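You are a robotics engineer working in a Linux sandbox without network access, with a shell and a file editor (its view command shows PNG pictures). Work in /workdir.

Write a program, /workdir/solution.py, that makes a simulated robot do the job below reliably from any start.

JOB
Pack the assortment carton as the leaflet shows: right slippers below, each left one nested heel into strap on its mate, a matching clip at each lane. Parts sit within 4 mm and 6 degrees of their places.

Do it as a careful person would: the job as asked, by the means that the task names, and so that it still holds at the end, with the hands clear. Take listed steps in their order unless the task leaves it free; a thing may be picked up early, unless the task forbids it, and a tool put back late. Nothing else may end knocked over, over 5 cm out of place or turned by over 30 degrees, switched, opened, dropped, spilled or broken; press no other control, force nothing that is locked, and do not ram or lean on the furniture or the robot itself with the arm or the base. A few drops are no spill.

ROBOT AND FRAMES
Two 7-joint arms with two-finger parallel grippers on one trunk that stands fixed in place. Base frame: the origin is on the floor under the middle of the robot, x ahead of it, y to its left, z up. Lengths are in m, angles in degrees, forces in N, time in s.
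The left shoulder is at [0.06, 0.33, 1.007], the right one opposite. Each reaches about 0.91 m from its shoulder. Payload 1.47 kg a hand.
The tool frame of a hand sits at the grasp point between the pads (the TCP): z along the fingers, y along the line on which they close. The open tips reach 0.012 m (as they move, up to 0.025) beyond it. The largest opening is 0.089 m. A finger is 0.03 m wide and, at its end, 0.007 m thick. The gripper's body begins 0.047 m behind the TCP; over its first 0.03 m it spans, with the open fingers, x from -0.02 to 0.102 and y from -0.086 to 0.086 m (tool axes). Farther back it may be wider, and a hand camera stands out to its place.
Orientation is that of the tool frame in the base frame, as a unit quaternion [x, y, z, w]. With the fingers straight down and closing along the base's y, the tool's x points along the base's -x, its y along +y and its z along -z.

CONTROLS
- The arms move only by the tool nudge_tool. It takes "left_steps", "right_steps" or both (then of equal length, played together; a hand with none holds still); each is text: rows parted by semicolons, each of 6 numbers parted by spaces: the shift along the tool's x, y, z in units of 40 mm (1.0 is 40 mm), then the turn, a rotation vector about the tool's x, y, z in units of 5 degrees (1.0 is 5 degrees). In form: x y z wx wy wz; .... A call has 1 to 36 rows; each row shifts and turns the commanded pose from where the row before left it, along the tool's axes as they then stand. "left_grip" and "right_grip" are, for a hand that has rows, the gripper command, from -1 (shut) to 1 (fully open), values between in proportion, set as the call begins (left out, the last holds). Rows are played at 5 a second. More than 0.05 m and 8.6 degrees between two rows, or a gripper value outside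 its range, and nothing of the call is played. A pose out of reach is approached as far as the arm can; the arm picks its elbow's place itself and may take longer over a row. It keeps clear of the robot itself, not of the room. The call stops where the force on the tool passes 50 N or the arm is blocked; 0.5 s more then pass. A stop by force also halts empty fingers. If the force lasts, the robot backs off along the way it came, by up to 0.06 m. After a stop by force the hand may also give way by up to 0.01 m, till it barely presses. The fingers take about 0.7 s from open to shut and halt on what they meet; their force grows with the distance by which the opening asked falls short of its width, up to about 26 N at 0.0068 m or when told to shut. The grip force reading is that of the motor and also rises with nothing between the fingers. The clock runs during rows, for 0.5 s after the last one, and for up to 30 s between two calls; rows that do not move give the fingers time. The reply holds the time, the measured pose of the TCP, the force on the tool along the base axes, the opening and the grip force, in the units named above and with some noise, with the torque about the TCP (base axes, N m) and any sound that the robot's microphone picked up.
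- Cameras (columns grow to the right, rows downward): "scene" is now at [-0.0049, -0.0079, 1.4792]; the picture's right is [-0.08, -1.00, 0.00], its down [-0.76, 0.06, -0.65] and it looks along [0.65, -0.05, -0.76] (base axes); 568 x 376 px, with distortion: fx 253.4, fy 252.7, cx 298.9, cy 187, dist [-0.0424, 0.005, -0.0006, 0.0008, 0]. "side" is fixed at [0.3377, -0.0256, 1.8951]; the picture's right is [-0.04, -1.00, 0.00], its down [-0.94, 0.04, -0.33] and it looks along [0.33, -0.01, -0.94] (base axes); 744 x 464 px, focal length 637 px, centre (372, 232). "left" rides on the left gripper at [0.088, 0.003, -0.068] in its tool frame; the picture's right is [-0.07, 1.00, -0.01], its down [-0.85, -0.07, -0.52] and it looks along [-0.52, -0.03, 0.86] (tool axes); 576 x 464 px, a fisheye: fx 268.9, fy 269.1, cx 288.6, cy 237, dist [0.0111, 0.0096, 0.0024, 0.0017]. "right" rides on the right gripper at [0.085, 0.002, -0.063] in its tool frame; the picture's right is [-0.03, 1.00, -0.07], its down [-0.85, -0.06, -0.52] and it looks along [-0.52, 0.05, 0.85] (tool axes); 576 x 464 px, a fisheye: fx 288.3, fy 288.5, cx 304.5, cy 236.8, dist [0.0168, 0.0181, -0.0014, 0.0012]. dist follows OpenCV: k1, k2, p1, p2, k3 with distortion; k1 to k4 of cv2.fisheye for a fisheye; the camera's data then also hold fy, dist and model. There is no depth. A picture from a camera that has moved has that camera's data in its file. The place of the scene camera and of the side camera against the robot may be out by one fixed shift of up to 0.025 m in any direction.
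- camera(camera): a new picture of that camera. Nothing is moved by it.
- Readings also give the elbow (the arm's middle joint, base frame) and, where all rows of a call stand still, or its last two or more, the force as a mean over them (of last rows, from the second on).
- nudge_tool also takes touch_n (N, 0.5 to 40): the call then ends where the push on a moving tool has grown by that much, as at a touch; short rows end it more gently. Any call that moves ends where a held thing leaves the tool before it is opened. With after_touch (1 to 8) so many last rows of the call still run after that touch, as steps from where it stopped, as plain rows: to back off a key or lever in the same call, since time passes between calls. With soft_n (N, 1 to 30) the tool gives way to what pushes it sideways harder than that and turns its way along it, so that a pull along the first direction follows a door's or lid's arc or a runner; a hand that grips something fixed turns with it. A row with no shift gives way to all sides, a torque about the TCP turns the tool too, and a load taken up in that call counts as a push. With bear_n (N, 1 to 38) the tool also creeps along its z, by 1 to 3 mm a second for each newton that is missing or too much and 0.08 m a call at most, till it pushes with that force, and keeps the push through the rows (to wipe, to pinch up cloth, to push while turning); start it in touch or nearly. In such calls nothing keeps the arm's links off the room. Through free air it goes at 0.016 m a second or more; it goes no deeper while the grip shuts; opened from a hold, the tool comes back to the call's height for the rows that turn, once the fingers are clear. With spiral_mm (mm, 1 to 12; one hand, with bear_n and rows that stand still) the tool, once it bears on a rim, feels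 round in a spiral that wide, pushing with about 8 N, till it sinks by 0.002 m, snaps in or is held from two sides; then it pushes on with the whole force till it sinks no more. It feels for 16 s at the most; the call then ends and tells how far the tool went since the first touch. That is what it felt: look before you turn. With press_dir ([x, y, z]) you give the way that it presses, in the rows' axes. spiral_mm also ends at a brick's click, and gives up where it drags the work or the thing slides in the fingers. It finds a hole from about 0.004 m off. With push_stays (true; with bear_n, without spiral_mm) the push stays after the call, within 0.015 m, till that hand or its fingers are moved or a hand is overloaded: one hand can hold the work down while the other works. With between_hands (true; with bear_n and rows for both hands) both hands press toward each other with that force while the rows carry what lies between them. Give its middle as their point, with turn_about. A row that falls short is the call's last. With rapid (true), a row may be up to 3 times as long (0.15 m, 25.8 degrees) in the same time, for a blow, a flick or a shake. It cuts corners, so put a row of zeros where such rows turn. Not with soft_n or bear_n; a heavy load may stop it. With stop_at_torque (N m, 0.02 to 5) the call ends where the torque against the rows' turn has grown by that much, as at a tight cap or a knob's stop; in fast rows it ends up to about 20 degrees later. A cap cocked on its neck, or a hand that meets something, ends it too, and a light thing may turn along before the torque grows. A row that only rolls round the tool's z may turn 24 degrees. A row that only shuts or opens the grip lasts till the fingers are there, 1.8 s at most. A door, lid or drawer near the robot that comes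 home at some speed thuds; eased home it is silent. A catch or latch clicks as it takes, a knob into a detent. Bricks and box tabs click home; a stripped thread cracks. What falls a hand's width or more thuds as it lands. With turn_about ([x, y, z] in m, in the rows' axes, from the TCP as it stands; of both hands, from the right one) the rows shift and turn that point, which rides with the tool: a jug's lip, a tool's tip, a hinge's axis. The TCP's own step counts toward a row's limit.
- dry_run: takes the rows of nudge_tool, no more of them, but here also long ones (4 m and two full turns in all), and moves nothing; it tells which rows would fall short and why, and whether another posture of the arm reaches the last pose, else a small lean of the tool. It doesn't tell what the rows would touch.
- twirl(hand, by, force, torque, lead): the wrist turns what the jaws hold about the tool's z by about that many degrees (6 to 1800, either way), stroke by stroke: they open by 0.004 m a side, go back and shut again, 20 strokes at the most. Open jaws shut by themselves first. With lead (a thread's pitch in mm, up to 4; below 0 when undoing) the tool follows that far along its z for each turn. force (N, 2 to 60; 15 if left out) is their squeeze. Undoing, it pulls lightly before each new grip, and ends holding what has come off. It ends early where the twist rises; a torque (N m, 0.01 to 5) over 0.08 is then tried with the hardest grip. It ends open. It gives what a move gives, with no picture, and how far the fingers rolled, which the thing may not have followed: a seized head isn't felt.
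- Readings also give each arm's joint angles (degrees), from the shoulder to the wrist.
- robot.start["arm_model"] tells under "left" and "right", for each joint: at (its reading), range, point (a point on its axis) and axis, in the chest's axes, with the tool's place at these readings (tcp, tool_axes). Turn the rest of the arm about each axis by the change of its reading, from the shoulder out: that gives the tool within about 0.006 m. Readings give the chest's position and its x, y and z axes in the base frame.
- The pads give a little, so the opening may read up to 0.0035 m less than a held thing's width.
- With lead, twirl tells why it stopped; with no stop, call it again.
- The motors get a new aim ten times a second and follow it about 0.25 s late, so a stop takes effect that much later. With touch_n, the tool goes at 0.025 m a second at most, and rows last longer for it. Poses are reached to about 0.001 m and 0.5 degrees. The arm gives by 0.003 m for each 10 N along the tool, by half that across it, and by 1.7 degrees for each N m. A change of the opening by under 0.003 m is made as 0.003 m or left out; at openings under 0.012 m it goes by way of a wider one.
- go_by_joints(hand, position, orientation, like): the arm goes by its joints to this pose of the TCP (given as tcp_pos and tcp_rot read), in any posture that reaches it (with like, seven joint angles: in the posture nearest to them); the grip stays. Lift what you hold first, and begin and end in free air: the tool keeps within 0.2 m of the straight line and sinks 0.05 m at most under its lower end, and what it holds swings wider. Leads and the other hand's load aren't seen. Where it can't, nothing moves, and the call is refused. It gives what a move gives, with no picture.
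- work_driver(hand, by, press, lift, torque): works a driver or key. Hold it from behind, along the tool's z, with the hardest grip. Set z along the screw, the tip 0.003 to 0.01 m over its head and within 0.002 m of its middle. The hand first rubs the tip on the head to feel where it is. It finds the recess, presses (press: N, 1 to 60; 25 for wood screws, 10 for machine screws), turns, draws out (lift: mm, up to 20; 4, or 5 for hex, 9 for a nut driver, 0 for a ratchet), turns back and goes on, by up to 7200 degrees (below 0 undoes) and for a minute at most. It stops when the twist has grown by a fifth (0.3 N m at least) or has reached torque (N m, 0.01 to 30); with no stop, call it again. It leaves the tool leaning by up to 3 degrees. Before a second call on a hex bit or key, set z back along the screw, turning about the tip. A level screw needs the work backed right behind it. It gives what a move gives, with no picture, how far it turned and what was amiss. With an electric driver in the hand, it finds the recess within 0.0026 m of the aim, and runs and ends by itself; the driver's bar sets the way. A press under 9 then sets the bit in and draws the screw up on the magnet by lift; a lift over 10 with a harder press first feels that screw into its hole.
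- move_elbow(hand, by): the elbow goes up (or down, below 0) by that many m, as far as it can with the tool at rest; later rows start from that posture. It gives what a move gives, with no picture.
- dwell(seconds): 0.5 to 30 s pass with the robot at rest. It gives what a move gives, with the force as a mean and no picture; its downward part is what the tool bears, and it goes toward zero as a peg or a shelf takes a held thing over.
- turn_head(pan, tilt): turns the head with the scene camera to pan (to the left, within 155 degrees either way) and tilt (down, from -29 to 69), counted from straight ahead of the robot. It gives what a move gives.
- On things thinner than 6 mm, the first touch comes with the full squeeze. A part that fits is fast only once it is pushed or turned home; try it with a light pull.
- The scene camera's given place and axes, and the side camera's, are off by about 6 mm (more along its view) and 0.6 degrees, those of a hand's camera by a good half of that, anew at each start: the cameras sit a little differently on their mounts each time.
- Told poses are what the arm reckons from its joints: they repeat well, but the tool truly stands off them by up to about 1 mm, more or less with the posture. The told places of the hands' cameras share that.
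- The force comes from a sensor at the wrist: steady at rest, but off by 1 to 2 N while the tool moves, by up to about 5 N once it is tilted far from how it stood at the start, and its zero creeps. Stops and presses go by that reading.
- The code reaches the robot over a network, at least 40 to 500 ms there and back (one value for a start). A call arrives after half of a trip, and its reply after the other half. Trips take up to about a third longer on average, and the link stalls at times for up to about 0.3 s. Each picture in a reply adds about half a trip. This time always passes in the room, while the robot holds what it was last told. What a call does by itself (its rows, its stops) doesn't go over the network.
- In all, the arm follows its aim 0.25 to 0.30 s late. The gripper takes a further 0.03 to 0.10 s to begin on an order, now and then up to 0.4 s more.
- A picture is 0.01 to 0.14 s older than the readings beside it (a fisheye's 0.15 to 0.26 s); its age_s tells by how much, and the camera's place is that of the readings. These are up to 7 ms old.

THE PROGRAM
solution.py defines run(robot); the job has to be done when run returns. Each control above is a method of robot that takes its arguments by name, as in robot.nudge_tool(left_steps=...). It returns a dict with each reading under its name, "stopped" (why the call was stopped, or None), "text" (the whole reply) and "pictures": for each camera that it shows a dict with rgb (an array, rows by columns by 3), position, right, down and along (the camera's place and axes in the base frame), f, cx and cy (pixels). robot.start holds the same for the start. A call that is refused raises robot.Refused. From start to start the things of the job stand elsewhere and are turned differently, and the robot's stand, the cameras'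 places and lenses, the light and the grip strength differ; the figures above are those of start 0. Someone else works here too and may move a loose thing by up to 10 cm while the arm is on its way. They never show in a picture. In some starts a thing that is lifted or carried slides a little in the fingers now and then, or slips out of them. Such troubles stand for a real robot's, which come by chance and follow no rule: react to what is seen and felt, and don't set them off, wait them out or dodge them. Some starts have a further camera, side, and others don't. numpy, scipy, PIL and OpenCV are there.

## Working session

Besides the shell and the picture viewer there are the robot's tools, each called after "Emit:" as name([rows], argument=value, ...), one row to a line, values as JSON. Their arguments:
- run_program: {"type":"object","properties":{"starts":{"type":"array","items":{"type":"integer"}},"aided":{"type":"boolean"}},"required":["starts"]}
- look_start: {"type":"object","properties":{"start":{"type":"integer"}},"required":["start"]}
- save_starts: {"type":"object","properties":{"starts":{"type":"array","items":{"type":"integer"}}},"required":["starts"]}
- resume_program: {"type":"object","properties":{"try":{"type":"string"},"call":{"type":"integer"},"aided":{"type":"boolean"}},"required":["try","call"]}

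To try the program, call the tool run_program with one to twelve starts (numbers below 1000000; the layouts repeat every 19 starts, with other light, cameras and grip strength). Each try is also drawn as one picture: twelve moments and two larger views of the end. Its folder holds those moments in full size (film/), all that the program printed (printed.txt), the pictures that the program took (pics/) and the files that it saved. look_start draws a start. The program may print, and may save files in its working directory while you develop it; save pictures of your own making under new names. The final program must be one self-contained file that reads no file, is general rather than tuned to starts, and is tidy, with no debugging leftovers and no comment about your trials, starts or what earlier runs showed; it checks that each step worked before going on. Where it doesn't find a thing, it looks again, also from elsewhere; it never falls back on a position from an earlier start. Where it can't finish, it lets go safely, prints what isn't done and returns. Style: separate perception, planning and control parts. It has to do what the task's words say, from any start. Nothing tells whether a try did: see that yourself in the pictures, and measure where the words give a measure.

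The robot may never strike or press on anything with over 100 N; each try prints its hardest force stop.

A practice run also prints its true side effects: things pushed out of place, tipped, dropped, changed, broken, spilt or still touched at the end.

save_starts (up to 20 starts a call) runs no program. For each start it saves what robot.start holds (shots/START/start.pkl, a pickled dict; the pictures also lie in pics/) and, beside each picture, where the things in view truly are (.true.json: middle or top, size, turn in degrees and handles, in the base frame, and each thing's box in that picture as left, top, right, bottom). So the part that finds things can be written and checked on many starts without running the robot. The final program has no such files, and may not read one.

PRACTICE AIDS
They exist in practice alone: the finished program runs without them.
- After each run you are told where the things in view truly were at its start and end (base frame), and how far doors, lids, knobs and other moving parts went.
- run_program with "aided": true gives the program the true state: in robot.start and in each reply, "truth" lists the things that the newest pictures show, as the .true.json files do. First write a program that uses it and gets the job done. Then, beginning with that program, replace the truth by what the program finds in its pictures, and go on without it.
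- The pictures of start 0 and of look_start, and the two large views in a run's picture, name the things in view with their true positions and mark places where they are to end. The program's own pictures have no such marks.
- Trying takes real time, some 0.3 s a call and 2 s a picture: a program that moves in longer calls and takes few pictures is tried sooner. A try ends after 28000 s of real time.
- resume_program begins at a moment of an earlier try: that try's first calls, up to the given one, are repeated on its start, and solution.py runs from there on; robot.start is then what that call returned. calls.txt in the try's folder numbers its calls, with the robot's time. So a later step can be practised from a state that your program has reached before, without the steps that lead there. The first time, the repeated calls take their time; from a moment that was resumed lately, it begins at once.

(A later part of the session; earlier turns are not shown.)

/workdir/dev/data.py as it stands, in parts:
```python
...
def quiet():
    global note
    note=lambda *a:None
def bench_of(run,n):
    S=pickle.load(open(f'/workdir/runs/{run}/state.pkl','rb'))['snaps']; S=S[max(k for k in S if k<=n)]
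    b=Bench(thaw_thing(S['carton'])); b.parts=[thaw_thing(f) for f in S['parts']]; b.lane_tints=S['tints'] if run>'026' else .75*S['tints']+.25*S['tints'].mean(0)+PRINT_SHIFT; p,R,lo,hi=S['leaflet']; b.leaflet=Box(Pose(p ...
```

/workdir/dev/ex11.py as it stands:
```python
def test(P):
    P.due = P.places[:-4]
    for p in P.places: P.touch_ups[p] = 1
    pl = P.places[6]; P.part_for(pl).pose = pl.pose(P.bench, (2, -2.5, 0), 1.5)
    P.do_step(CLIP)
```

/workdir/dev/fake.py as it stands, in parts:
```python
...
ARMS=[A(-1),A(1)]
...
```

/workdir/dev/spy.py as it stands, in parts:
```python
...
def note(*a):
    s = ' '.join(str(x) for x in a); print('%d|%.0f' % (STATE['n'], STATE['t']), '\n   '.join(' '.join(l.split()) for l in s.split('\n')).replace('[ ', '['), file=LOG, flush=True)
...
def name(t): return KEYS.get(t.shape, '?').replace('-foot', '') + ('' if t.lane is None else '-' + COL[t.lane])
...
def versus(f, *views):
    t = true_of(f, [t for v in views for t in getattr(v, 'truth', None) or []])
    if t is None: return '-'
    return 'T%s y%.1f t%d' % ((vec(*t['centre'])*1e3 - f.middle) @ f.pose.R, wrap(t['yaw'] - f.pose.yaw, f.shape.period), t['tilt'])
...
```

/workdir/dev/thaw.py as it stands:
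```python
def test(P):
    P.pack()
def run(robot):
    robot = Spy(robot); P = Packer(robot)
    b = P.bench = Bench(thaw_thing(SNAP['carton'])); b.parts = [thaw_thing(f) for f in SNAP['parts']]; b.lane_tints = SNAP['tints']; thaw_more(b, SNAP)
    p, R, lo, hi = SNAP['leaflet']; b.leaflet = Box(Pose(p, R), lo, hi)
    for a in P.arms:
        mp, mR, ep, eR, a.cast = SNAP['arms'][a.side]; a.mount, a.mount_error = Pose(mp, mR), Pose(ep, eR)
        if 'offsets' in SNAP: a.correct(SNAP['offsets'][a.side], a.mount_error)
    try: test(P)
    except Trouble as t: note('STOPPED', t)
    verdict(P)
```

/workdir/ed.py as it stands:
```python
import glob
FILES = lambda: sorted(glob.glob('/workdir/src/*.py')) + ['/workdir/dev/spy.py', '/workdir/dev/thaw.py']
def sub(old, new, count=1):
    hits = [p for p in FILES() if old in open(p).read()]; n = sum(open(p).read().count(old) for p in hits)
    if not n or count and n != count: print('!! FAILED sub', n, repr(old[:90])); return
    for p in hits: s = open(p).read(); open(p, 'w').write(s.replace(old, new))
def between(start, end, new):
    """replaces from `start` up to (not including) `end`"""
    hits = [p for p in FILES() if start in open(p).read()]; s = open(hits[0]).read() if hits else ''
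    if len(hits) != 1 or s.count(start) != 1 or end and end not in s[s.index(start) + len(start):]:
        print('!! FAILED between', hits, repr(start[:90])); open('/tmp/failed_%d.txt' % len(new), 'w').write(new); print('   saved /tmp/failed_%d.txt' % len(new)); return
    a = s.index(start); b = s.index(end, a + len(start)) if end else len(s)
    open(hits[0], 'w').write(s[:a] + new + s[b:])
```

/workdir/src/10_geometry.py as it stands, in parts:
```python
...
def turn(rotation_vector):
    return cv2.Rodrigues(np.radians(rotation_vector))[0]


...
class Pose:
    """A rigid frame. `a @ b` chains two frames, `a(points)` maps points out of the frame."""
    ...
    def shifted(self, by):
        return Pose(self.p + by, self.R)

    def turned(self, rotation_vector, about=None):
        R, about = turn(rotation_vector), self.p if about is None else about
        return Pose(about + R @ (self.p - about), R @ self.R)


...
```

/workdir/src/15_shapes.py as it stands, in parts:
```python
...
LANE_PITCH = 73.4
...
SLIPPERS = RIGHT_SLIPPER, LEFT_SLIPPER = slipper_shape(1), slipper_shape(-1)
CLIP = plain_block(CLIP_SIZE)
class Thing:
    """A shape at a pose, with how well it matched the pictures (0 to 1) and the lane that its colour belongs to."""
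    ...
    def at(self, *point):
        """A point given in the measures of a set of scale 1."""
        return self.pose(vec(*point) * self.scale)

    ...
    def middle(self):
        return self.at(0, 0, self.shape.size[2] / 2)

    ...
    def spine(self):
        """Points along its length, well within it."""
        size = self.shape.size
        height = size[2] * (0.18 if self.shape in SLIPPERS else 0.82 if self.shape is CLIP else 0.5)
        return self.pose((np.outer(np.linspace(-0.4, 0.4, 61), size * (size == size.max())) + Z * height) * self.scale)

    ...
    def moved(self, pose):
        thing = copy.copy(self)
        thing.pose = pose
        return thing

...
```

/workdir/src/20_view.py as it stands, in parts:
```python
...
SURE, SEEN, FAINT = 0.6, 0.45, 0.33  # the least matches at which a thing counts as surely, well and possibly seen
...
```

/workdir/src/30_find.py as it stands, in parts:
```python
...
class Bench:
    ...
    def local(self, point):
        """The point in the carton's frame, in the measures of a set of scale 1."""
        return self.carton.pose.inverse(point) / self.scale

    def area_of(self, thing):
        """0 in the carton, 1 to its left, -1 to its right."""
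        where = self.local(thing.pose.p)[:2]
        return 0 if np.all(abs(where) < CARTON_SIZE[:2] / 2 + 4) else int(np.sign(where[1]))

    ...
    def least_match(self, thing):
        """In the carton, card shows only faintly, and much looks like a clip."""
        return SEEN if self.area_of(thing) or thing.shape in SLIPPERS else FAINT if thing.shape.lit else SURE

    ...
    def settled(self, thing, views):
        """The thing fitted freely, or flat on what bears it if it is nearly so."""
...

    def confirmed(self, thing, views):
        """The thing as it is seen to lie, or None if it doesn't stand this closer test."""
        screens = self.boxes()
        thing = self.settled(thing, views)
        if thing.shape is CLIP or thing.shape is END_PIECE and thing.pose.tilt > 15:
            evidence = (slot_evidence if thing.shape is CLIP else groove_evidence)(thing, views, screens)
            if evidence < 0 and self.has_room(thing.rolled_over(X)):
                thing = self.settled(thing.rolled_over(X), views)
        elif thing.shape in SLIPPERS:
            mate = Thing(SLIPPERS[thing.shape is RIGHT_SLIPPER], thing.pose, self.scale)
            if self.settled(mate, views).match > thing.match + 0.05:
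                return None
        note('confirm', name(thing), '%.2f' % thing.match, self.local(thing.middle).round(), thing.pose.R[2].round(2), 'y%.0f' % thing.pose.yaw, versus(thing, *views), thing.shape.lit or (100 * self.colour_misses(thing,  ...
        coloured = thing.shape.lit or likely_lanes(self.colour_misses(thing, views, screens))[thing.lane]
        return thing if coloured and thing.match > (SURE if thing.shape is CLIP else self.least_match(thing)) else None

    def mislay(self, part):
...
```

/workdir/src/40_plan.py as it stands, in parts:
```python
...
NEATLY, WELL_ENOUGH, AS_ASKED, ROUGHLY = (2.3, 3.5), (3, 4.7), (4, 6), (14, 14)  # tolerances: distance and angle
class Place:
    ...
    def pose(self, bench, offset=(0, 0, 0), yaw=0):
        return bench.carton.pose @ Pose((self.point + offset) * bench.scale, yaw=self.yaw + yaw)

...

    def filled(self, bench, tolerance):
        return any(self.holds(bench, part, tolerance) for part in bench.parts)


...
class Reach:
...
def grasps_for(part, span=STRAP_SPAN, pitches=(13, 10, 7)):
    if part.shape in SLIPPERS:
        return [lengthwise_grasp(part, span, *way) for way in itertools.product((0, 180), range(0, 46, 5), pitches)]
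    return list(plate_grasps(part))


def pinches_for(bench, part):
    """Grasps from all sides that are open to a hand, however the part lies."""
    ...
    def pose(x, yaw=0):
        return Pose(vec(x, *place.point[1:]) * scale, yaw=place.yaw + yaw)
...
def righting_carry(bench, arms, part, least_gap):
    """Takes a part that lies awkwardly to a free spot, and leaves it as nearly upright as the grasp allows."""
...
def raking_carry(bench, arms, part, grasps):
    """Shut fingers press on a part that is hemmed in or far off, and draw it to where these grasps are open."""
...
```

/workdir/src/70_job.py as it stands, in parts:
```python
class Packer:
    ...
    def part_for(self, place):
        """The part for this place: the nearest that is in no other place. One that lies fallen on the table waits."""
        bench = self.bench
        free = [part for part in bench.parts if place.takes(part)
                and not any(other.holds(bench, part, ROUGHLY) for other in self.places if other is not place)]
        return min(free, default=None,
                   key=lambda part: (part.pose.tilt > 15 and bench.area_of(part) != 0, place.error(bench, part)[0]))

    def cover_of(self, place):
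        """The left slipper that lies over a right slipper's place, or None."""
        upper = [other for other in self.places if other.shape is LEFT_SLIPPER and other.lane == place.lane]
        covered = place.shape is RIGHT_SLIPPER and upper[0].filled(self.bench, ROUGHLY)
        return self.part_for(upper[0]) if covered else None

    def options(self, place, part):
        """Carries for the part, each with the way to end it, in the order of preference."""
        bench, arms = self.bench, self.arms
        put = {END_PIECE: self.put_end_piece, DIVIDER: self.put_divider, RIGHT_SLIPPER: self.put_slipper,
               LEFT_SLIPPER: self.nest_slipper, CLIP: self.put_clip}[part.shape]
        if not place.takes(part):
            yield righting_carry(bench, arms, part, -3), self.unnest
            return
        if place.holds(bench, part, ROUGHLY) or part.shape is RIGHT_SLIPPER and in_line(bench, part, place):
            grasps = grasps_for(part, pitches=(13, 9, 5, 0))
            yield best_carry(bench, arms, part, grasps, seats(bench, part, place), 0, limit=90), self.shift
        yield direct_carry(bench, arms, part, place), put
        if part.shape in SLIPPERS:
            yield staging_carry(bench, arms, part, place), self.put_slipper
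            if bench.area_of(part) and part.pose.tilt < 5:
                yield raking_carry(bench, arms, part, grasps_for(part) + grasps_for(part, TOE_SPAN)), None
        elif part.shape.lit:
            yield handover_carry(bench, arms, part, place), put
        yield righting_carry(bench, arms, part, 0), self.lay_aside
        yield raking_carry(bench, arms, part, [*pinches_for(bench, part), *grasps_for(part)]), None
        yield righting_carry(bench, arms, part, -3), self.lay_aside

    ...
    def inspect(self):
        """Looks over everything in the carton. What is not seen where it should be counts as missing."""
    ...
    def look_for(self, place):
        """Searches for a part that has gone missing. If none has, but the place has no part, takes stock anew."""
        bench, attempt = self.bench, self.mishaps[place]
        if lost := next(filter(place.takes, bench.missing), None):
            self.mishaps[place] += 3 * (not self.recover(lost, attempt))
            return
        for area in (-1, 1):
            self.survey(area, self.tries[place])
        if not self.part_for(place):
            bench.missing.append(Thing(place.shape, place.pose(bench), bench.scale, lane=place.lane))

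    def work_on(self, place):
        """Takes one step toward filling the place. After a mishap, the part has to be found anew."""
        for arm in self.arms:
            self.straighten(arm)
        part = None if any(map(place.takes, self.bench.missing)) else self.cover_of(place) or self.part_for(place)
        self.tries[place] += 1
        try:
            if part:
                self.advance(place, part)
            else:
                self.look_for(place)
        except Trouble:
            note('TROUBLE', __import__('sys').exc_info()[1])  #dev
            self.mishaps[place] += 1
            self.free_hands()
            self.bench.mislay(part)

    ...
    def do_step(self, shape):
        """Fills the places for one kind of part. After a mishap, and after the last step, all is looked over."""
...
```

```bash
cd /workdir; ./seg 044_start190 0 2000 130 | grep -v -E "present|clip|divider|piece|cands|^0\.[0-9]" | head -150
```

```text
640|1223 == right slipper 2
645|1232 carry right unnest lean 0 w52 gcost 9 cost 10 [-40 -314 -0] 2 t0
647|1240 track left-green 0.76 [-2.6 -1.1 -0 ] t0 T[0.4 -0.9 -0.1] y0.1 t0
651|1251 grip w42.4/5 [14 44 21 87 -24 48 -44] twist 60 slack 99
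653|1254 STOP r6 LEFT w40.8 [0.8 -1.2 0.2] [13 36 23 88 -21 54 -46]
654|1256 TROUBLE the part has slipped out of the fingers
654|1256 == right slipper 2
659|1271 felt [3 0.2 -0.4] [0.1 -0.1 0.1] 1 False F [4 -1.8 2.1]
664|1277 track right-green 0.41 [2.9 4.4 0 ] t0 T[0.4 -0.8 -0.2] y1.2 t0
664|1277 TROUBLE the part is not where it should be
664|1277 == right slipper 2
678|1321 confirm right-green 0.53 [-46 29 34] [0 -0.4 -0.9] y-97 T[-7.5 -29 18.7] y11.0 t0 [42 5 40 23]
678|1321 == right slipper 2
678|1321 carry right lay_aside lean 7 w50 gcost 24 cost 324 [-39 -386 46] 175 t158
680|1349 track right-green 0.54 [-0.2 0 -0 ] t158 T[-7.5 -29 18.7] y11.4 t0
684|1360 grip w42.0/8 [26 50 2 69 -7 56 38] twist -34 slack 53
687|1367 load right-green w42.0/8 assumed T[10.6 420.6 -103.9] y101.0 t0 own t158
687|1367 seen m0.19 [-0 0.1 0.8] [-0.2 -0 -0 ] T[10.6 420.8 -103.3] y101.0 t0 own t159
688|1371 felt [-1.3 1.4 -0.8] [0.4 -0.1 0 ] 0 False F [0.5 -1.3 0.5]
691|1377 == right slipper 2
706|1425 confirm right-green 0.58 [-42 -398 -4] [0 -0 -1] y172 T[15.7 431.6 -33.5] y101.8 t0 [42 2 37 21]
706|1425 == right slipper 2
706|1425 carry right lay_aside lean 1 w60 gcost 3 cost 303 [-40 -394 46] -96 t179
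708|1454 track right-green 0.61 [0.3 -0.1 0 ] t179 T[15.1 431.8 -33.5] y101.7 t0
712|1464 grip w52.0/6 [0 39 -12 99 10 45 81] twist -87 slack 138
715|1470 load right-green w52.0/4 assumed T[-429.3 20.4 45.5] y12.1 t0 own t179
715|1470 seen m0.11 [-0 -0.3 0.3] [0.8 0 -0 ] T[-429.3 21.3 45 ] y12.1 t0 own t178
719|1480 == right slipper 2
734|1531 confirm right-green 0.56 [-43 -392 -4] [0 -0 -1] y-95 T[-425.9 -10.1 -36.6] y8.6 t0 [41 1 36 20]
734|1531 == right slipper 2
734|1531 carry right lay_aside lean 1 w60 gcost 3 cost 303 [-40 -395 46] 177 t179
736|1554 track right-green 0.65 [0.4 0.1 -0 ] t179 T[-426.3 -9.7 -36.6] y8.6 t0
740|1564 grip w52.0/5 [-20 35 10 105 -10 40 1] twist 6 slack 158
743|1571 load right-green w51.6/5 assumed T[-10.7 429.4 56 ] y98.0 t0 own t179
743|1571 seen m0.12 [-0 0.3 0.3] [-0.8 0 -0 ] T[-10.7 428.3 61.4] y98.0 t0 own t179
747|1581 == right slipper 2
762|1630 confirm right-green 0.57 [-39 -393 -4] [0 -0 -1] y174 T[3.1 426.9 -34.2] y99.7 t0 [42 2 37 21]
762|1630 == right slipper 2
762|1630 carry right lay_aside lean 1 w60 gcost 3 cost 303 [-40 -394 46] -94 t179
764|1658 track right-green 0.62 [0.3 -0.3 0 ] t179 T[1.9 427.2 -34.2] y99.5 t0
768|1668 grip w52.0/5 [-13 38 4 99 -4 44 88] twist -86 slack 137
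771|1676 load right-green w51.6/5 assumed T[-429 1.4 48.7] y9.6 t0 own t179
771|1676 seen m0.08 [0 -0.5 0.2] [1.2 -0 0 ] T[-429 2.9 48.5] y9.6 t0 own t178
775|1685 == right slipper 2
790|1736 confirm right-green 0.55 [-43 -394 -4] [-0 -0 -1] y-97 T[-428.8 9.6 -30.1] y11.3 t0 [40 1 36 20]
790|1736 == right slipper 2
790|1736 carry right lay_aside lean 0 w60 gcost 3 cost 303 [-40 -394 46] 174 t180
792|1763 track right-green 0.62 [0.1 -0.5 -0 ] t180 T[-428.9 10.9 -30.1] y11.4 t0
796|1773 grip w51.6/5 [-34 38 25 104 -22 43 11] twist 4 slack 158
799|1780 load right-green w51.6/5 assumed T[12.8 429.1 54.6] y101.2 t0 own t180
799|1780 seen m0.11 [-0 -0.1 0.4] [0.2 0 -0 ] T[12.8 429.5 52.5] y101.2 t0 own t180
803|1790 == right slipper 2
818|1838 confirm right-green 0.56 [-38 -392 -4] [0 -0 -1] y173 T[11.2 425.5 -34.1] y100.8 t0 [41 2 37 21]
818|1838 == right slipper 2
818|1838 carry right lay_aside lean 1 w60 gcost 3 cost 303 [-40 -394 46] -95 t179
820|1869 track right-green 0.62 [0 -0.3 -0 ] t179 T[10.8 425.8 -34.1] y100.7 t0
824|1879 grip w51.6/6 [-25 39 18 99 -16 44 98] twist -87 slack 140
827|1886 load right-green w51.2/5 assumed T[-429.1 10.5 52.6] y11.0 t0 own t179
827|1886 seen m0.11 [-0 -0.9 0.3] [2.1 -0 0 ] T[-429.1 13.3 51.8] y11.0 t0 own t177
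831|1896 == right slipper 2
848|1951 confirm right-green 0.55 [-42 -394 -4] [0 -0 -1] y-97 T[-428.2 12.5 -33.8] y11.5 t0 [40 1 36 20]
848|1951 == right slipper 2
848|1951 carry right lay_aside lean 0 w60 gcost 3 cost 303 [-40 -395 46] 174 t180
850|1979 track right-green 0.61 [0.4 -0.1 0 ] t180 T[-428.5 13.1 -33.8] y11.6 t0
854|1989 grip w51.6/6 [-28 37 19 104 -17 42 8] twist 4 slack 157
857|1996 load right-green w51.6/5 assumed T[13.9 429.5 52.3] y101.3 t0 own t179
857|1996 seen m0.10 [0 0.5 0.1] [-1.1 -0 -0 ] T[13.9 427.9 60.8] y101.3 t0 own t179
861|2006 == right slipper 2
876|2055 confirm right-green 0.57 [-39 -393 -4] [0 -0 -1] y176 T[-7.6 426.6 -34.2] y98.3 t0 [41 2 37 21]
876|2055 == right slipper 2
876|2055 carry right lay_aside lean 0 w60 gcost 3 cost 303 [-40 -395 46] -93 t180
878|2083 track right-green 0.64 [0.3 -0.3 -0 ] t180 T[-8.1 426.9 -34.2] y98.3 t0
882|2094 grip w51.6/7 [-21 38 13 100 -12 43 92] twist -84 slack 141
885|2100 load right-green w51.2/5 assumed T[-428.9 -6 54.1] y8.6 t0 own t180
885|2100 seen m0.09 [-0 0.1 -0.1] [-0.3 -0 -0 ] T[-428.9 -6.5 54.2] y8.6 t0 own t180
889|2110 == right slipper 2
904|2160 confirm right-green 0.56 [-43 -393 -4] [0 -0 -1] y-96 T[-427.3 -2.3 -35.7] y9.6 t0 [41 1 36 20]
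904|2160 == right slipper 2
907|2186 carry right lay_aside lean 1 w60 gcost 3 cost 303 [-40 -395 46] 176 t179
909|2192 track right-green 0.62 [0.1 -0.1 -0 ] t179 T[-427.4 -1.6 -35.7] y9.7 t0
913|2202 grip w51.6/5 [-14 35 3 105 -4 40 -2] twist 5 slack 157
916|2209 load right-green w51.6/5 assumed T[0.6 429.3 55.3] y99.6 t0 own t179
916|2209 seen m0.13 [0 0.1 0.3] [-0.2 0 -0 ] T[0.6 429.1 56.3] y99.6 t0 own t179
920|2218 == right slipper 2
935|2267 confirm right-green 0.57 [-39 -393 -4] [0 -0 -1] y173 T[11.6 427.3 -33.4] y100.9 t0 [42 2 37 21]
935|2267 == right slipper 2
935|2267 carry right lay_aside lean 1 w60 gcost 3 cost 303 [-40 -394 46] -95 t179
937|2294 track right-green 0.63 [0.2 -0.2 -0 ] t179 T[10.4 427.5 -33.4] y100.8 t0
941|2304 grip w51.6/6 [-5 38 -5 99 4 43 85] twist -87 slack 139
944|2311 load right-green w51.6/5 assumed T[-429 11.1 50.3] y10.9 t0 own t179
944|2311 seen m0.12 [-0 -0.7 0.3] [1.8 0 -0 ] T[-429 13.4 49.7] y10.9 t0 own t177
948|2321 == right slipper 2
963|2372 confirm right-green 0.54 [-44 -393 -4] [0 -0 -1] y-98 T[-427.1 15.3 -30.7] y12.1 t0 [41 1 36 20]
963|2372 == right slipper 2
963|2372 carry right lay_aside lean 0 w60 gcost 2 cost 303 [-40 -395 46] 174 t180
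965|2397 track right-green 0.62 [0.2 -0.1 -0 ] t180 T[-427.2 16.1 -30.7] y12.2 t0
969|2407 grip w51.6/6 [-26 36 16 104 -15 41 7] twist 3 slack 158
971|2411 STOP r6 LEFT w49.1 [0.9 -1.2 0.4] [-25 24 16 99 -8 58 18]
972|2412 TROUBLE the part has slipped out of the fingers
972|2412 == right slipper 2
987|2460 confirm right-green 0.57 [-99 -391 -4] [0 -0 -1] y-95 T[-427.8 -65.9 -31.6] y8.6 t0 [41 2 37 20]
987|2460 == right slipper 2
990|2486 carry right lay_aside lean 0 w60 gcost 3 cost 303 [-40 -394 46] 177 t180
992|2491 track right-green 0.60 [0.1 0.1 -0 ] t180 T[-428 -65.5 -31.6] y8.7 t0
996|2501 grip w51.6/6 [-15 27 3 119 -2 34 -6] twist 7 slack 213
999|2507 load right-green w51.6/6 assumed T[-6.8 429.5 53.2] y98.5 t0 own t180
999|2507 seen m0.13 [0 0.1 0.6] [-0.2 -0 -0 ] T[-6.8 429.2 54 ] y98.5 t0 own t180
1003|2517 == right slipper 2
1018|2565 confirm right-green 0.57 [-39 -394 -4] [0 -0 -1] y176 T[-7.1 427.6 -33.3] y98.3 t0 [42 2 37 21]
1018|2565 == right slipper 2
1018|2565 carry right lay_aside lean 1 w60 gcost 3 cost 303 [-40 -394 46] -93 t179
1020|2593 track right-green 0.64 [0.3 -0.3 0 ] t179 T[-8 428 -33.3] y98.3 t0
1024|2603 grip w51.6/6 [-17 38 9 99 -8 44 90] twist -84 slack 138
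1027|2610 load right-green w51.6/5 assumed T[-429.1 -10 49 ] y8.1 t0 own t179
1027|2610 seen m0.10 [-0 -0.2 -0 ] [0.5 0 -0 ] T[-429.1 -9.3 49.1] y8.1 t0 own t179
1031|2620 == right slipper 2
1046|2670 confirm right-green 0.57 [-42 -394 -4] [0 0 -1] y-95 T[-428 -4.4 -37.4] y9.2 t0 [41 2 37 21]
1046|2670 == right slipper 2
1049|2695 carry right lay_aside lean 1 w60 gcost 3 cost 303 [-40 -395 46] 177 t179
1051|2700 track right-green 0.61 [0.1 -0.1 0 ] t179 T[-428.1 -3.3 -37.4] y9.3 t0
1055|2710 grip w51.6/6 [-13 35 3 104 -4 41 -3] twist 6 slack 155
1058|2717 load right-green w51.6/5 assumed T[-0.8 429.5 54.7] y99.5 t0 own t179
1058|2717 seen m0.12 [-0 0.2 0.6] [-0.5 0 0 ] T[-0.8 428.8 57.7] y99.5 t0 own t179
1062|2727 == right slipper 2
1077|2774 confirm right-green 0.57 [-42 -393 -4] [0 -0 -1] y176 T[-10.9 427 -34.3] y98.3 t0 [42 2 37 21]
1077|2774 == right slipper 2
1077|2774 carry right lay_aside lean 2 w60 gcost 3 cost 303 [-40 -394 46] -93 t178
1079|2802 track right-green 0.63 [0.2 -0.5 0 ] t178 T[-11.1 427.4 -34.3] y98.3 t0
1083|2812 grip w51.6/6 [-17 38 8 99 -8 44 89] twist -84 slack 138
1085|2816 STOP r7 LEFT w49.1 [0.1 -1.2 0.6] [-19 26 11 95 -6 60 69]
1086|2817 TROUBLE the part has slipped out of the fingers
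1086|2817 == right slipper 2
1101|2864 confirm right-green 0.57 [-47 -324 -4] [0 -0 -1] y-179 T[-54.8 354.9 -32.5] y92.6 t0 [42 3 38 22]
1101|2864 == right slipper 2
1104|2890 carry right lay_aside lean 1 w60 gcost 3 cost 303 [-40 -394 46] -87 t179
1106|2897 track right-green 0.64 [0.4 0.1 0 ] t179 T[-55.4 354.8 -32.5] y92.5 t0
1110|2907 grip w51.6/6 [-1 35 -2 104 2 42 84] twist -86 slack 153
1113|2914 load right-green w51.6/4 assumed T[-426.7 -49.8 50.4] y2.9 t0 own t179
1113|2914 seen m0.09 [0 -0.4 0.3] [0.9 0 0 ] T[-426.7 -48.6 50.9] y2.9 t0 own t179
1117|2924 == right slipper 2
1132|2972 confirm right-green 0.57 [-43 -393 -4] [0 -0 -1] y-90 T[-425.5 -46 -31.6] y3.8 t0 [41 2 37 21]
1132|2972 == right slipper 2
1135|2995 carry right lay_aside lean 0 w60 gcost 2 cost 303 [-40 -395 46] -178 t180
1137|3000 track right-green 0.63 [0.3 0 -0 ] t180 T[-425.9 -45 -31.6] y3.9 t0
1141|3010 grip w51.6/5 [-15 35 4 104 -4 40 -9] twist 11 slack 157
1144|3017 load right-green w51.2/5 assumed T[-41.6 427.3 53 ] y93.9 t0 own t180
1144|3017 seen m0.13 [-0 0.9 0 ] [-2.3 -0 -0 ] T[-41.6 424 69.7] y93.9 t0 own t178
1148|3027 STOPPED the right slipper 2 could not be brought into its place
1150|3030 VERDICT FAIL 107.73 real 1952s
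right-pink [-0.6 -0.4 -0.2] d0.8 a4.7
```

```bash
cd /workdir; cat dev/sab.py; cat dev/fake.py | head -40; sed -n '/^def refit/,/^def read_leaflet/p' src/30_find.py | head -150
```

```text
# drops loads on purpose, to practise the recovery
RNG = None; CHANCE = {END_PIECE: 0, DIVIDER: 0, RIGHT_SLIPPER: 0, LEFT_SLIPPER: 0, CLIP: .45}
_go = Arm.go
def doomed(f):
    def wrapped(self, arm, *a):
        global RNG
        RNG = RNG or np.random.default_rng(int(abs(self.bench.carton.pose.p[1]) * 1e4) + STATE['n']); part = arm.load
        key = (name(part), sum(p.filled(self.bench, ROUGHLY) for p in self.places)); done = STATE.setdefault('dropped', set())
        arm.doom = RNG.random() if key not in done and RNG.random() < CHANCE.get(part.shape, 0) else None
        done.add(key)
        try: f(self, arm, *a)
        finally: arm.doom = None
    wrapped.__name__ = f.__name__
    return wrapped
def go(self, *poses, step=35, swing=7, settle=0, grip=None):
    if getattr(self, 'doom', None) is not None and self.load and (step != 12 or self.doom < .2):
        path = self._path(poses, step, swing); path += path[-1:] * settle
        k = int(len(path) * (self.doom / .2 if step == 12 else self.doom if step == 22 else (self.doom - .2) / .8)) + 1; self.doom = None
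        self._play(path[:k]); note('SABOTAGE', name(self.load), self.load.middle.round())
        self._play((path[k:] + path[-1:] * 3)[:3], min(WIDE, self.grasp.width + 20))
    _go(self, *poses, step=step, swing=swing, settle=settle, grip=grip)
Packer.hover, Packer.put_clip, Arm.go = doomed(Packer.hover), doomed(Packer.put_clip), go
_work_on = Packer.work_on
def work_on(self, place):
    if STATE['n'] > 1400: raise Trouble('practice cut short')
    _work_on(self, place)
Packer.work_on = work_on
from data import *
class A:
    def __init__(s,sign): s.sign=sign; s.reach=Reach(sign); s.side='left' if sign>0 else 'right'
ARMS=[A(-1),A(1)]
def fake(n):
    T=things(n); e=[t for t in T if 'piece' in t['name']]; d=[t for t in T if 'divider' in t['name']]
    s=max(e[0]['size'])/0.290; table=e[0]['centre'][2]*1e3-23*s
    y=500*(max(t['centre'][1] for t in e)+min(t['centre'][1] for t in d))
    b=Bench(Thing(CARTON,Pose((698,y,table)),s)); b.leaflet=Box(Pose((940,y-150,table+66),np.c_[vec(0,-1,0),vec(.55,0,.835),vec(-.835,0,.55)]),(-390,-75,-12),(68,270,2))
    for t in T:
        for shape,k in KEYS.items():
            if k in t['name']:
                p=Thing(shape,Pose(vec(*t['centre'])*1e3-Z*shape.size[2]*s/2,yaw=t['yaw']),s,1); p.lane=next((i for i,c in enumerate(COL) if c in t['name']),None); b.parts.append(p)
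    for part in b.parts:
        b.spots += [np.r_[p[:2], b.table] for p in part.spine[10::20]]
        if part.shape is DIVIDER and part.lowest>b.table+2: b.fixtures.append(part.box((-85,-13.5,-5),(85,13.5,15)))
    return b
if __name__=='__main__':
  for n in map(int,sys.argv[1:]):
    b=fake(n); out=[]; done=[]
    for place in packing_list():
        c=[p for p in b.parts if place.takes(p) and p not in done]
        if not c: continue
        part=min(c,key=lambda p:place.error(b,p)[0]); done.append(part)
        for k in range(4):
            carry=direct_carry(b,ARMS,part,place) or (staging_carry(b,ARMS,part,place) if part.shape in SLIPPERS else None)
            if carry or part.shape not in SLIPPERS: break
            t0=time.time(); d=raking_carry(b,ARMS,part,grasps_for(part)+grasps_for(part,TOE_SPAN))
            if not d: break
            g=b.carton.pose@d.goal; w=g.p-part.pose.p; pt=d.grasp.local(vec(-15*(d.grasp.lean>0),0,finger_reach(0))); out.append('rake l%d c%d at %s by %s yaw %d>%d %.0fs'%(d.grasp.lean,d.cost,pt.round(),w[:2].round(),part.pose.yaw,g.yaw,time.time()-t0)); part.pose=g
        if not carry: out.append('NONE %s%s y%d'%(name(part),part.pose.p[:2].round(),part.pose.yaw))
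        elif carry.goal.p[2]>56: out.append('%s%d/%d'%('T' if carry.grasp.width>70 else 'S',carry.grasp.lean,carry.cost))
        elif carry.cost>60: out.append('%s l%d c%d'%(name(part),carry.grasp.lean,carry.cost))
        part.pose=place.pose(b)
    print(n,'%.3f'%b.scale,*out,sep='|')
def refit(thing, views, screens, radius):
    """Fits a thing that may have shifted by about the radius on its level."""
    fits = [fit(thing.moved(thing.pose.shifted(by)), views, ON_LEVEL, screens)[0] for by in around(radius)]
    return max(fits, key=lambda found: found.match - 0.004 * np.linalg.norm(found.middle - thing.middle))


def unlevelled(thing, views, screens):
    """The thing with its height and tilt set free, if they then change and it matches clearly better."""
    free, _ = fit(thing, views, ANY_POSE, screens, (10, 8, 6, 4, 3, 2, 2))
    changed = abs(free.middle - thing.middle)[2] > 3.5 or angle_of(free.pose.R.T @ thing.pose.R) > 4
    return free if changed and free.match > thing.match + (0.2 if thing.shape.lit else 0.07) else thing


def fit_held(thing, view, width):
    """The slipper in the fingers, where it is seen to be. It sags there, and is squeezed below its width."""
    hand, share = thing.pose.inverse @ view.hand, min(1, view.opening / width)
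    shapes = [thing.shape.squashed(share + more, hand(Z * 8) / thing.scale, hand.R[:, 1]) for more in (0, -0.02, 0.03)]
    sagged = best_of(fit(Thing(shape, thing.pose, thing.scale), [view], SAGGING, (), (12, 8, 6, 4, 3, 2),
                         thing.pose.R)[0] for shape in shapes)
    slid = unlevelled(sagged, [view], ())
    found = thing.moved(slid.pose)
    if slid is sagged:
        change = thing.pose.inverse @ sagged.pose
        if abs(change.p[0]) < 3 and abs(change.yaw) < 3:
            found.pose = thing.pose @ Pose(change.p * Z, turn(X * bearing(change.R[1:, 1])))
    found.match = slid.match
    return found


def around(radius):
    return [vec(0, 0, 0)] + [radius * toward(angle) for angle in range(0, 360, 60) if radius]


class Bench:
    """What is known of the carton, the leaflet and the parts."""

    def __init__(self, carton):
        self.carton, self.scale, self.table = carton, carton.scale, carton.pose.p[2]
        self.parts, self.leaflet, self.lane_tints = [], None, None
        self.missing = []  # parts that have to be found anew, each where it was last known to be
        self.spots = []    # where the table has borne parts
        self.blocked = []  # poses at which a hand has failed
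        x, y, _ = CARTON_SIZE / 2
        self.fixtures = [carton.box(*np.sort(vec(inner, (x + 15, y + 15, 14)) * (i, j, 1), axis=0))
                         for inner in ((x - 28, y, 0), (x, y - 28, 0))
                         for i, j in itertools.product((-1, 1), repeat=2)]  # the corner brackets; later the rack too

    def boxes(self, *but):
        return [box for thing in [self.carton] + self.parts if thing not in but for box in thing.boxes()]

    def walls(self, *but):
        """The boxes of all that is made of card."""
        return self.boxes(*but, *(part for part in self.parts if not part.shape.lit))

    def local(self, point):
        """The point in the carton's frame, in the measures of a set of scale 1."""
        return self.carton.pose.inverse(point) / self.scale

    def area_of(self, thing):
        """0 in the carton, 1 to its left, -1 to its right."""
        where = self.local(thing.pose.p)[:2]
        return 0 if np.all(abs(where) < CARTON_SIZE[:2] / 2 + 4) else int(np.sign(where[1]))

    def on_table(self, point):
        """Whether the table is known to go on under this point."""
        return np.linalg.norm((self.spots - point)[:, :2], axis=1).min() < 100 and self.local(point)[0] > -165

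    def take_leaflet(self, views):
        """Takes the lanes' colours from the leaflet, if two views agree on them. Things are paler than their print."""
        reads = [(view.pose.p,) + read for view, read in zip(views, map(read_leaflet, views)) if read]
        for (eye_a, tints_a, rays_a), (eye_b, tints_b, rays_b) in itertools.combinations(reads, 2):
            if abs(tints_a - tints_b).max() < 0.08:
                printed = (tints_a + tints_b) / 2
                self.lane_tints = 0.75 * printed + 0.25 * printed.mean(0) + PRINT_SHIFT
                self.leaflet = leaflet_box(np.array([eye_a, eye_b]), np.array([rays_a, rays_b]))
                return True
        return False

    def colour_misses(self, thing, views, screens):
        """How far the thing's tint is from that of each lane."""
        tint = tint_of(thing, views, screens)
        return np.ones(4) if tint is None else np.linalg.norm(self.lane_tints - tint, axis=1)

    def of_other_colour(self, part, views):
        misses = self.colour_misses(part, views, self.boxes(part))
        return misses[part.lane] > misses.min() + 0.12

    def sorted_out(self, misses):
        """Of things with these misses in colour, the likeliest ones that make up a set, each given its lane."""
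        kept = []
        for shape, count in ((END_PIECE, 2), (DIVIDER, 3), (RIGHT_SLIPPER, 4), (LEFT_SLIPPER, 4), (CLIP, 4)):
            things = [thing for thing in misses if thing.shape is shape]
            gains = np.array([(thing.match + (not self.area_of(thing)) - 5 * misses[thing] ** 2)
                              * likely_lanes(misses[thing]) for thing in things]).reshape(-1, 4)[:, :count]
            for index, lane in zip(*linear_sum_assignment(gains, maximize=True)):
                if gains[index, lane] > 0:
                    things[index].lane = None if shape.lit else int(lane)
                    kept.append(things[index])
        return kept

    def take_stock(self, views, area, low, high):
        """Replaces what is known of the parts in an area beside the carton by what the views show."""
        found = {part: vec(*(part.lane not in (None, lane) for lane in range(4)))
                 for part in self.parts if self.area_of(part) != area}
        for shapes, floors, tries in (((END_PIECE,), [0], 4), ((DIVIDER,), [0, RACK_FLOOR], 5), (SLIPPERS, [0], 8),
                                      ((CLIP,), [0], 10)):
            others = [self.carton, *found]
            screens = [box for thing in others for box in thing.boxes()]
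            floors = self.table + self.scale * vec(*floors)
            for thing in find_things(shapes, views, low, high, floors, self.scale, others, tries):
                misses = np.zeros(4) if thing.shape.lit else self.colour_misses(thing, views, screens)
                beside = abs(self.local(thing.pose.p)[1]) > CARTON_SIZE[1] / 2 + 4 or not thing.shape.lit
                if (self.area_of(thing) == area and beside and thing.match > SEEN and any(likely_lanes(misses))
                        and not self.in_fixture(thing)):
                    thing.match = (thing.match + match_of(thing, views)) / 2  # what is mostly hidden counts less
                    found[thing] = misses
        self.parts = self.sorted_out(found)
        for part in self.parts:
            if self.area_of(part) == area:
                self.spots += [np.r_[point[:2], self.table] for point in part.spine[10::20]]
                if part.shape is DIVIDER and part.lowest > self.table + RACK_FLOOR / 2:
                    self.fixtures.append(part.box((-85, -13.5, -RACK_FLOOR), (85, 13.5, 15)))

    def track_carton(self, views, radius=0):
        """Follows the carton, which has some play between its brackets, with all that is in it."""
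        inside = [thing for thing in self.parts if self.area_of(thing) == 0]
        carton = refit(self.carton, views, self.boxes(self.carton), radius)
        note('carton', '%.2f' % carton.match, carton.pose.p - self.carton.pose.p, '%.2f' % (carton.pose.yaw - self.carton.pose.yaw))  #dev
        if carton.match > SEEN and np.linalg.norm(carton.pose.p - self.carton.pose.p) < 2 * radius + 3:
            for thing in inside:
                thing.pose = carton.pose @ self.carton.pose.inverse @ thing.pose
            self.carton.pose = carton.pose

    def in_register(self, view):
        """The view, put right by where it shows the carton, since an arm's error differs with its posture."""
        carton, views = fit(self.carton, [view], CAMERA_ONLY, self.boxes(self.carton), (7, 5, 4, 3, 2, 2))
        return views[0] if carton.match > SURE else view

    def track(self, part, views, radius=3):
        """Follows a part that should be about where it was. Returns whether it was found there."""
        screens, thin = self.boxes(part), part.shape is DIVIDER
        found = refit(part, views, screens, 0 if thin and not self.area_of(part) else radius)
        if thin and self.area_of(part):
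            found = slid_into_place(found, views, screens)
        if len(views) > 1 and not thin:
            found = unlevelled(found, views, screens)
        note('track', name(part), '%.2f' % found.match, (found.middle - part.middle) @ part.pose.R, 't%.0f' % found.pose.tilt, versus(found, *views[::-1]))  #dev
        if found.match < self.least_match(found):
            return False
        part.pose, part.match = found.pose, found.match
```

```bash
cd /workdir; cat > /tmp/e.py <<'E'
import sys; sys.path.insert(0,'/workdir')
from ed import *
sub("""        elif thing.shape in SLIPPERS:
            mate = Thing(SLIPPERS[thing.shape is RIGHT_SLIPPER], thing.pose, self.scale)
            if self.settled(mate, views).match > thing.match + 0.05:
                return None
""","""        elif thing.shape in SLIPPERS and self.mate_match(thing, views) > thing.match + 0.05:
            note('is mate', name(thing), '%.2f' % thing.match, versus(thing, *views))  #dev
            return None
""")
sub("""    def confirmed(self, thing, views):
""","""    def mate_match(self, slipper, views):
        \"\"\"How well the slipper's mate matches in its stead, either way up.\"\"\"
        mate = Thing(SLIPPERS[slipper.shape is RIGHT_SLIPPER], slipper.pose, self.scale)
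        poses = [mate.pose.turned(mate.pose.R[:, 1] * angle, mate.spine[0]) for angle in (0, 180)]
        return max(self.settled(mate.moved(pose), views).match for pose in poses)

    def confirmed(self, thing, views):
""")
sub("""        return thing if coloured and thing.match > (SURE if thing.shape is CLIP else self.least_match(thing)) else None
""","""        matches = thing.match > (SURE if thing.shape is CLIP else self.least_match(thing))
        return thing if coloured and matches and thing.lowest > self.table - 10 else None
""")
sub("""        \"\"\"The left slipper that lies over a right slipper's place, or None.\"\"\"
        upper = [other for other in self.places if other.shape is LEFT_SLIPPER and other.lane == place.lane]
        covered = place.shape is RIGHT_SLIPPER and upper[0].filled(self.bench, ROUGHLY)
        return self.part_for(upper[0]) if covered else None
""","""        \"\"\"A left slipper that lies over a right slipper's lane, or None. Of several, the topmost.\"\"\"
        covers = [part for part in self.bench.parts if place.covered_by(self.bench, part)]
        return max(covers, key=lambda part: part.middle[2], default=None)

    def lost_for(self, place):
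        \"\"\"A missing part that has to be found before this place can be worked on, or None.\"\"\"
        covers = [part for part in self.bench.missing if place.covered_by(self.bench, part)]
        return next(itertools.chain(covers, filter(place.takes, self.bench.missing)), None)
""")
sub("""    def filled(self, bench, tolerance):
""","""    def covered_by(self, bench, part):
        return (self.shape is RIGHT_SLIPPER and part.shape is LEFT_SLIPPER and not bench.area_of(part)
                and abs(bench.local(part.spine) - self.point)[:, 1].min() < LANE_PITCH / 2)

    def filled(self, bench, tolerance):
""")
sub("""        if lost := next(filter(place.takes, bench.missing), None):
""","""        if lost := self.lost_for(place):
""")
sub("""        part = None if any(map(place.takes, self.bench.missing)) else self.cover_of(place) or self.part_for(place)
""","""        part = None if self.lost_for(place) else self.cover_of(place) or self.part_for(place)
""")
sub("""            yield righting_carry(bench, arms, part, -3), self.unnest
            return
""","""            yield righting_carry(bench, arms, part, -3), self.unnest
            yield raking_carry(bench, arms, part, [*pinches_for(bench, part), *grasps_for(part)]), None
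            return
""")
E
python /tmp/e.py; cd dev; cat > t42.py <<'E'
from fake import *
quiet()
b=bench_of('042_start190',636); p=[p for p in b.parts if p.shape is LEFT_SLIPPER][0]
for tilt in (160,180):
  for yaw in (0,45,90,200):
    for xy in ((-40,-390),(60,350)):
        p.pose=Pose(R=turn(Z*yaw)@turn(X*(180-tilt))@turn(Y*180)); p.pose=p.pose.shifted(b.carton.at(*xy,0)-np.r_[p.middle[:2],p.lowest])
        t0=time.time(); c=righting_carry(b,ARMS,p,0); print(tilt,yaw,xy,c and (round(c.cost),round(c.grasp.lean),round(c.grasp.width),round(c.goal.tilt),c.goal.R[2].round(2)),round(time.time()-t0))
E
python t42.py
```

```text
160 0 (-40, -390) (97, 55, 56, 40, array([0. , 0.6, 0.8])) 2
160 0 (60, 350) (145, 40, 60, 60, array([0. , 0.9, 0.5])) 2
160 45 (-40, -390) (150, 40, 56, 60, array([0. , 0.9, 0.5])) 2
160 45 (60, 350) (141, 40, 56, 60, array([0. , 0.9, 0.5])) 2
160 90 (-40, -390) (305, 5, 60, 160, array([-0. ,  0.3, -0.9])) 2
160 90 (60, 350) (141, 40, 56, 60, array([0. , 0.9, 0.5])) 2
160 200 (-40, -390) (142, 40, 60, 60, array([0. , 0.9, 0.5])) 2
160 200 (60, 350) (306, 5, 60, 160, array([-0. ,  0.3, -0.9])) 2
180 0 (-40, -390) (150, 60, 56, 60, array([0. , 0.9, 0.5])) 2
180 0 (60, 350) (303, 0, 60, 180, array([-0.,  0., -1.])) 2
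180 45 (-40, -390) (302, 0, 60, 180, array([-0.,  0., -1.])) 2
180 45 (60, 350) (303, 0, 60, 180, array([-0.,  0., -1.])) 2
180 90 (-40, -390) (302, 0, 60, 180, array([-0.,  0., -1.])) 2
180 90 (60, 350) (303, 0, 60, 180, array([-0.,  0., -1.])) 2
180 200 (-40, -390) (164, 60, 50, 60, array([ 0. , -0.9,  0.5])) 2
180 200 (60, 350) (155, 60, 50, 60, array([ 0. , -0.9,  0.5])) 2
```

```bash
cd /workdir; ./resume runs/042_start190 636 dev/ex11.py
```

```text
2429 solution.py
```

Emit:
resume_program(try="041_start190", call=558, aided=true)

```text
start 190: the program ran to its end; ended at 1434 s after 93 calls; force stops 0; side effects: none; picture: runs/045_start190/film.png
truly, at the start (base frame, m): slotted end piece middle [0.682, -0.245, 0.759], turned -1.0 degrees; slotted end piece middle [0.679, -0.291, 0.759], turned 3.0 degrees; card divider middle [0.717, 0.208, 0.77], turned 170.0 degrees; card divider middle [0.712, 0.182, 0.77], turned 170.0 degrees; card divider middle [0.707, 0.156, 0.77], turned 170.0 degrees; small pink right-foot slipper middle [0.841, 0.352, 0.759], turned 7.0 degrees; small pink left-foot slipper middle [0.743, 0.322, 0.759], turned 169.0 degrees; pink size clip middle [0.712, -0.343, 0.749], turned 15.0 degrees; small green right-foot slipper middle [0.831, -0.468, 0.759], turned 14.0 degrees; small green left-foot slipper middle [0.665, 0.34, 0.759], turned -1.0 degrees; green size clip middle [0.519, -0.34, 0.749], turned -4.0 degrees; small blue right-foot slipper middle [0.723, -0.505, 0.759], turned 178.0 degrees; small blue left-foot slipper middle [0.567, 0.353, 0.759], turned -17.0 degrees; blue size clip middle [0.767, -0.336, 0.749], turned 2.0 degrees; small white right-foot slipper middle [0.633, -0.444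, 0.759], turned -12.0 degrees; small white left-foot slipper middle [0.538, -0.449, 0.759], turned -23.0 degrees
truly, at the end (base frame, m): slotted end piece middle [0.818, -0.052, 0.763], turned -91.0 degrees; slotted end piece middle [0.559, -0.045, 0.763], turned 89.0 degrees; card divider middle [0.692, 0.025, 0.769], turned 178.0 degrees; card divider middle [0.689, -0.049, 0.769], turned 178.0 degrees; card divider middle [0.688, -0.122, 0.769], turned 178.0 degrees; small pink right-foot slipper middle [0.723, 0.06, 0.763], turned -87.0 degrees; small pink left-foot slipper middle [0.661, 0.062, 0.78], turned 88.0 degrees; pink size clip middle [0.553, 0.067, 0.801], turned 88.0 degrees; small green right-foot slipper middle [0.722, -0.012, 0.763], turned -90.0 degrees; small green left-foot slipper middle [0.657, -0.012, 0.78], turned 87.0 degrees; green size clip middle [0.551, -0.009, 0.801], turned 88.0 degrees; small blue right-foot slipper middle [0.721, -0.086, 0.763], turned -91.0 degrees; small blue left-foot slipper middle [0.656, -0.084, 0.78], turned 88.0 degrees; blue size clip middle [0.549, -0.082, 0.801], turned 88.0 degrees; small white right-foot slipper middle [0.719, -0.159, 0.763], turned -91.0 degrees; small white left-foot slipper middle [0.653, -0.159, 0.78], turned 88.0 degrees
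```

```bash
cd /workdir; ./seg 045_start190 0 2000 130 | grep -v -E "present|clip|divider|piece|cands|^0\.[0-9]|felt|drift|pink|blue|white" | head -70; cat > dev/ex12.py <<'E'
def test(P):
    P.due = P.places[:-4]
    for p in P.places: P.touch_ups[p] = 1
    P.inspect()
    P.do_step(CLIP)
E
./resume runs/042_start190 636 dev/ex12.py
```

```text
640|1223 == right slipper 2
645|1232 carry right unnest lean 0 w52 gcost 9 cost 10 [-40 -314 -0] 2 t0
647|1240 track left-green 0.75 [-2.4 -1 0 ] t0 T[0.2 -1 -0.1] y0.2 t0
651|1251 grip w42.4/6 [15 44 20 86 -24 48 -44] twist 59 slack 100
654|1257 STOP r8 LEFT w40.8 [0.7 -1.2 0.4] [6 25 14 98 -12 56 -21]
655|1258 TROUBLE the part has slipped out of the fingers
655|1258 == right slipper 2
664|1276 track right-green 0.70 [4.1 -2.6 -0 ] t0 T[-0.5 -0.2 -0 ] y0.6 t0
664|1276 at [-50.6 -4.1 -0 ] 5.1
664|1276 == right slipper 2
669|1287 track right-green 0.69 [-0 -0.5 0 ] t0 T[-0.9 -0.5 -0.1] y-0.3 t0
671|1289 track right-green 0.67 [-1.6 0.4 0 ] t0 T[-0.8 -1.4 -0.1] y-0.2 t0
673|1290 track right-green 0.74 [-0.2 0.7 -0 ] t0 T[-0.6 -0.7 -0.1] y0.1 t0
680|1299 track right-green 0.73 [-0.7 -0.7 -0 ] t0 T[0.1 -0.7 -0.1] y0.3 t0
680|1299 at [-0.7 0.5 -0 ] 0.5
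680|1299 == left slipper 2
694|1346 confirm left-green 0.72 [-54 -183 23] [-0 0 1] y95 T[0.1 -1.4 0.2] y0.8 t0 [41 2 37 21]
694|1346 == left slipper 2
694|1346 carry right nest_slipper lean 0 w52 gcost 9 cost 9 [-33 37 21] 90 t0
696|1366 track left-green 0.77 [-0.4 -0 0 ] t0 T[0.5 -1.4 0.2] y0.7 t0
700|1376 grip w42.8/6 [-1 27 11 117 -11 29 -78] twist 86 slack 208
703|1382 load left-green w42.8/6 assumed T[1.1 -0.1 1.5] y-0.2 t2 own t0
703|1382 seen m0.71 [-0 0.9 1.6] [-2.2 0 0 ] T[1.1 -1 -0.1] y-0.2 t2 own t3
717|1408 track left-green 0.77 [-1.2 0.4 -0 ] t0 T[0.2 -0.8 -0.2] y-0.1 t0
717|1408 track right-green 0.70 [0.4 1 -0 ] t0 T[-0.7 -0.5 -0.2] y1.2 t0
717|1408 mate [0.3 0.2 -17 ] 0.5
717|1408 track left-green 0.77 [-0 -0 -0] t0 T[0.2 -0.8 -0.2] y-0.1 t0
717|1408 at [-0.4 -1.2 -0 ] -1.2
717|1408 == inspect
727|1428 track right-green 0.69 [0.2 -0 -0 ] t0 T[-0.7 0.1 -0.1] y1.0 t0
727|1428 track left-green 0.70 [0.1 0 0 ] t0 T[-0.1 -1.4 -0.1] y-0.3 t0
729|1434 VERDICT OK 0.79 real 250s
right-green [1.3 0.8 -0.1] d1.5 a1.7
left-green [-0 -1.2 -0.1] d1.2 a1.3
2429 solution.py
```

Emit:
resume_program(try="041_start190", call=580, aided=true)

```text
start 190: the program ran to its end; ended at 2002 s after 220 calls; force stops 0; side effects: none; picture: runs/046_start190/film.png
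truly, at the start (base frame, m): slotted end piece middle [0.682, -0.245, 0.759], turned -1.0 degrees; slotted end piece middle [0.679, -0.291, 0.759], turned 3.0 degrees; card divider middle [0.717, 0.208, 0.77], turned 170.0 degrees; card divider middle [0.712, 0.182, 0.77], turned 170.0 degrees; card divider middle [0.707, 0.156, 0.77], turned 170.0 degrees; small pink right-foot slipper middle [0.841, 0.352, 0.759], turned 7.0 degrees; small pink left-foot slipper middle [0.743, 0.322, 0.759], turned 169.0 degrees; pink size clip middle [0.712, -0.343, 0.749], turned 15.0 degrees; small green right-foot slipper middle [0.831, -0.468, 0.759], turned 14.0 degrees; small green left-foot slipper middle [0.665, 0.34, 0.759], turned -1.0 degrees; green size clip middle [0.519, -0.34, 0.749], turned -4.0 degrees; small blue right-foot slipper middle [0.723, -0.505, 0.759], turned 178.0 degrees; small blue left-foot slipper middle [0.567, 0.353, 0.759], turned -17.0 degrees; blue size clip middle [0.767, -0.336, 0.749], turned 2.0 degrees; small white right-foot slipper middle [0.633, -0.444, 0.759], turned -12.0 degrees; small white left-foot slipper middle [0.538, -0.449, 0.759], turned -23.0 degrees
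truly, at the end (base frame, m): slotted end piece middle [0.813, -0.051, 0.763], turned -91.0 degrees; slotted end piece middle [0.556, -0.045, 0.763], turned 89.0 degrees; card divider middle [0.686, 0.026, 0.769], turned 179.0 degrees; card divider middle [0.684, -0.049, 0.769], turned 179.0 degrees; card divider middle [0.683, -0.122, 0.769], turned 179.0 degrees; small pink right-foot slipper middle [0.719, 0.059, 0.763], turned -87.0 degrees; small pink left-foot slipper middle [0.657, 0.061, 0.78], turned 88.0 degrees; pink size clip middle [0.549, 0.066, 0.801], turned 88.0 degrees; small green right-foot slipper middle [0.716, -0.013, 0.763], turned -91.0 degrees; small green left-foot slipper middle [0.652, -0.009, 0.78], turned 88.0 degrees; green size clip middle [0.547, -0.01, 0.801], turned 88.0 degrees; small blue right-foot slipper middle [0.717, -0.086, 0.763], turned -91.0 degrees; small blue left-foot slipper middle [0.652, -0.084, 0.78], turned 88.0 degrees; blue size clip middle [0.546, -0.082, 0.801], turned 88.0 degrees; small white right-foot slipper middle [0.716, -0.16, 0.763], turned -91.0 degrees; small white left-foot slipper middle [0.65, -0.16, 0.78], turned 88.0 degrees
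```

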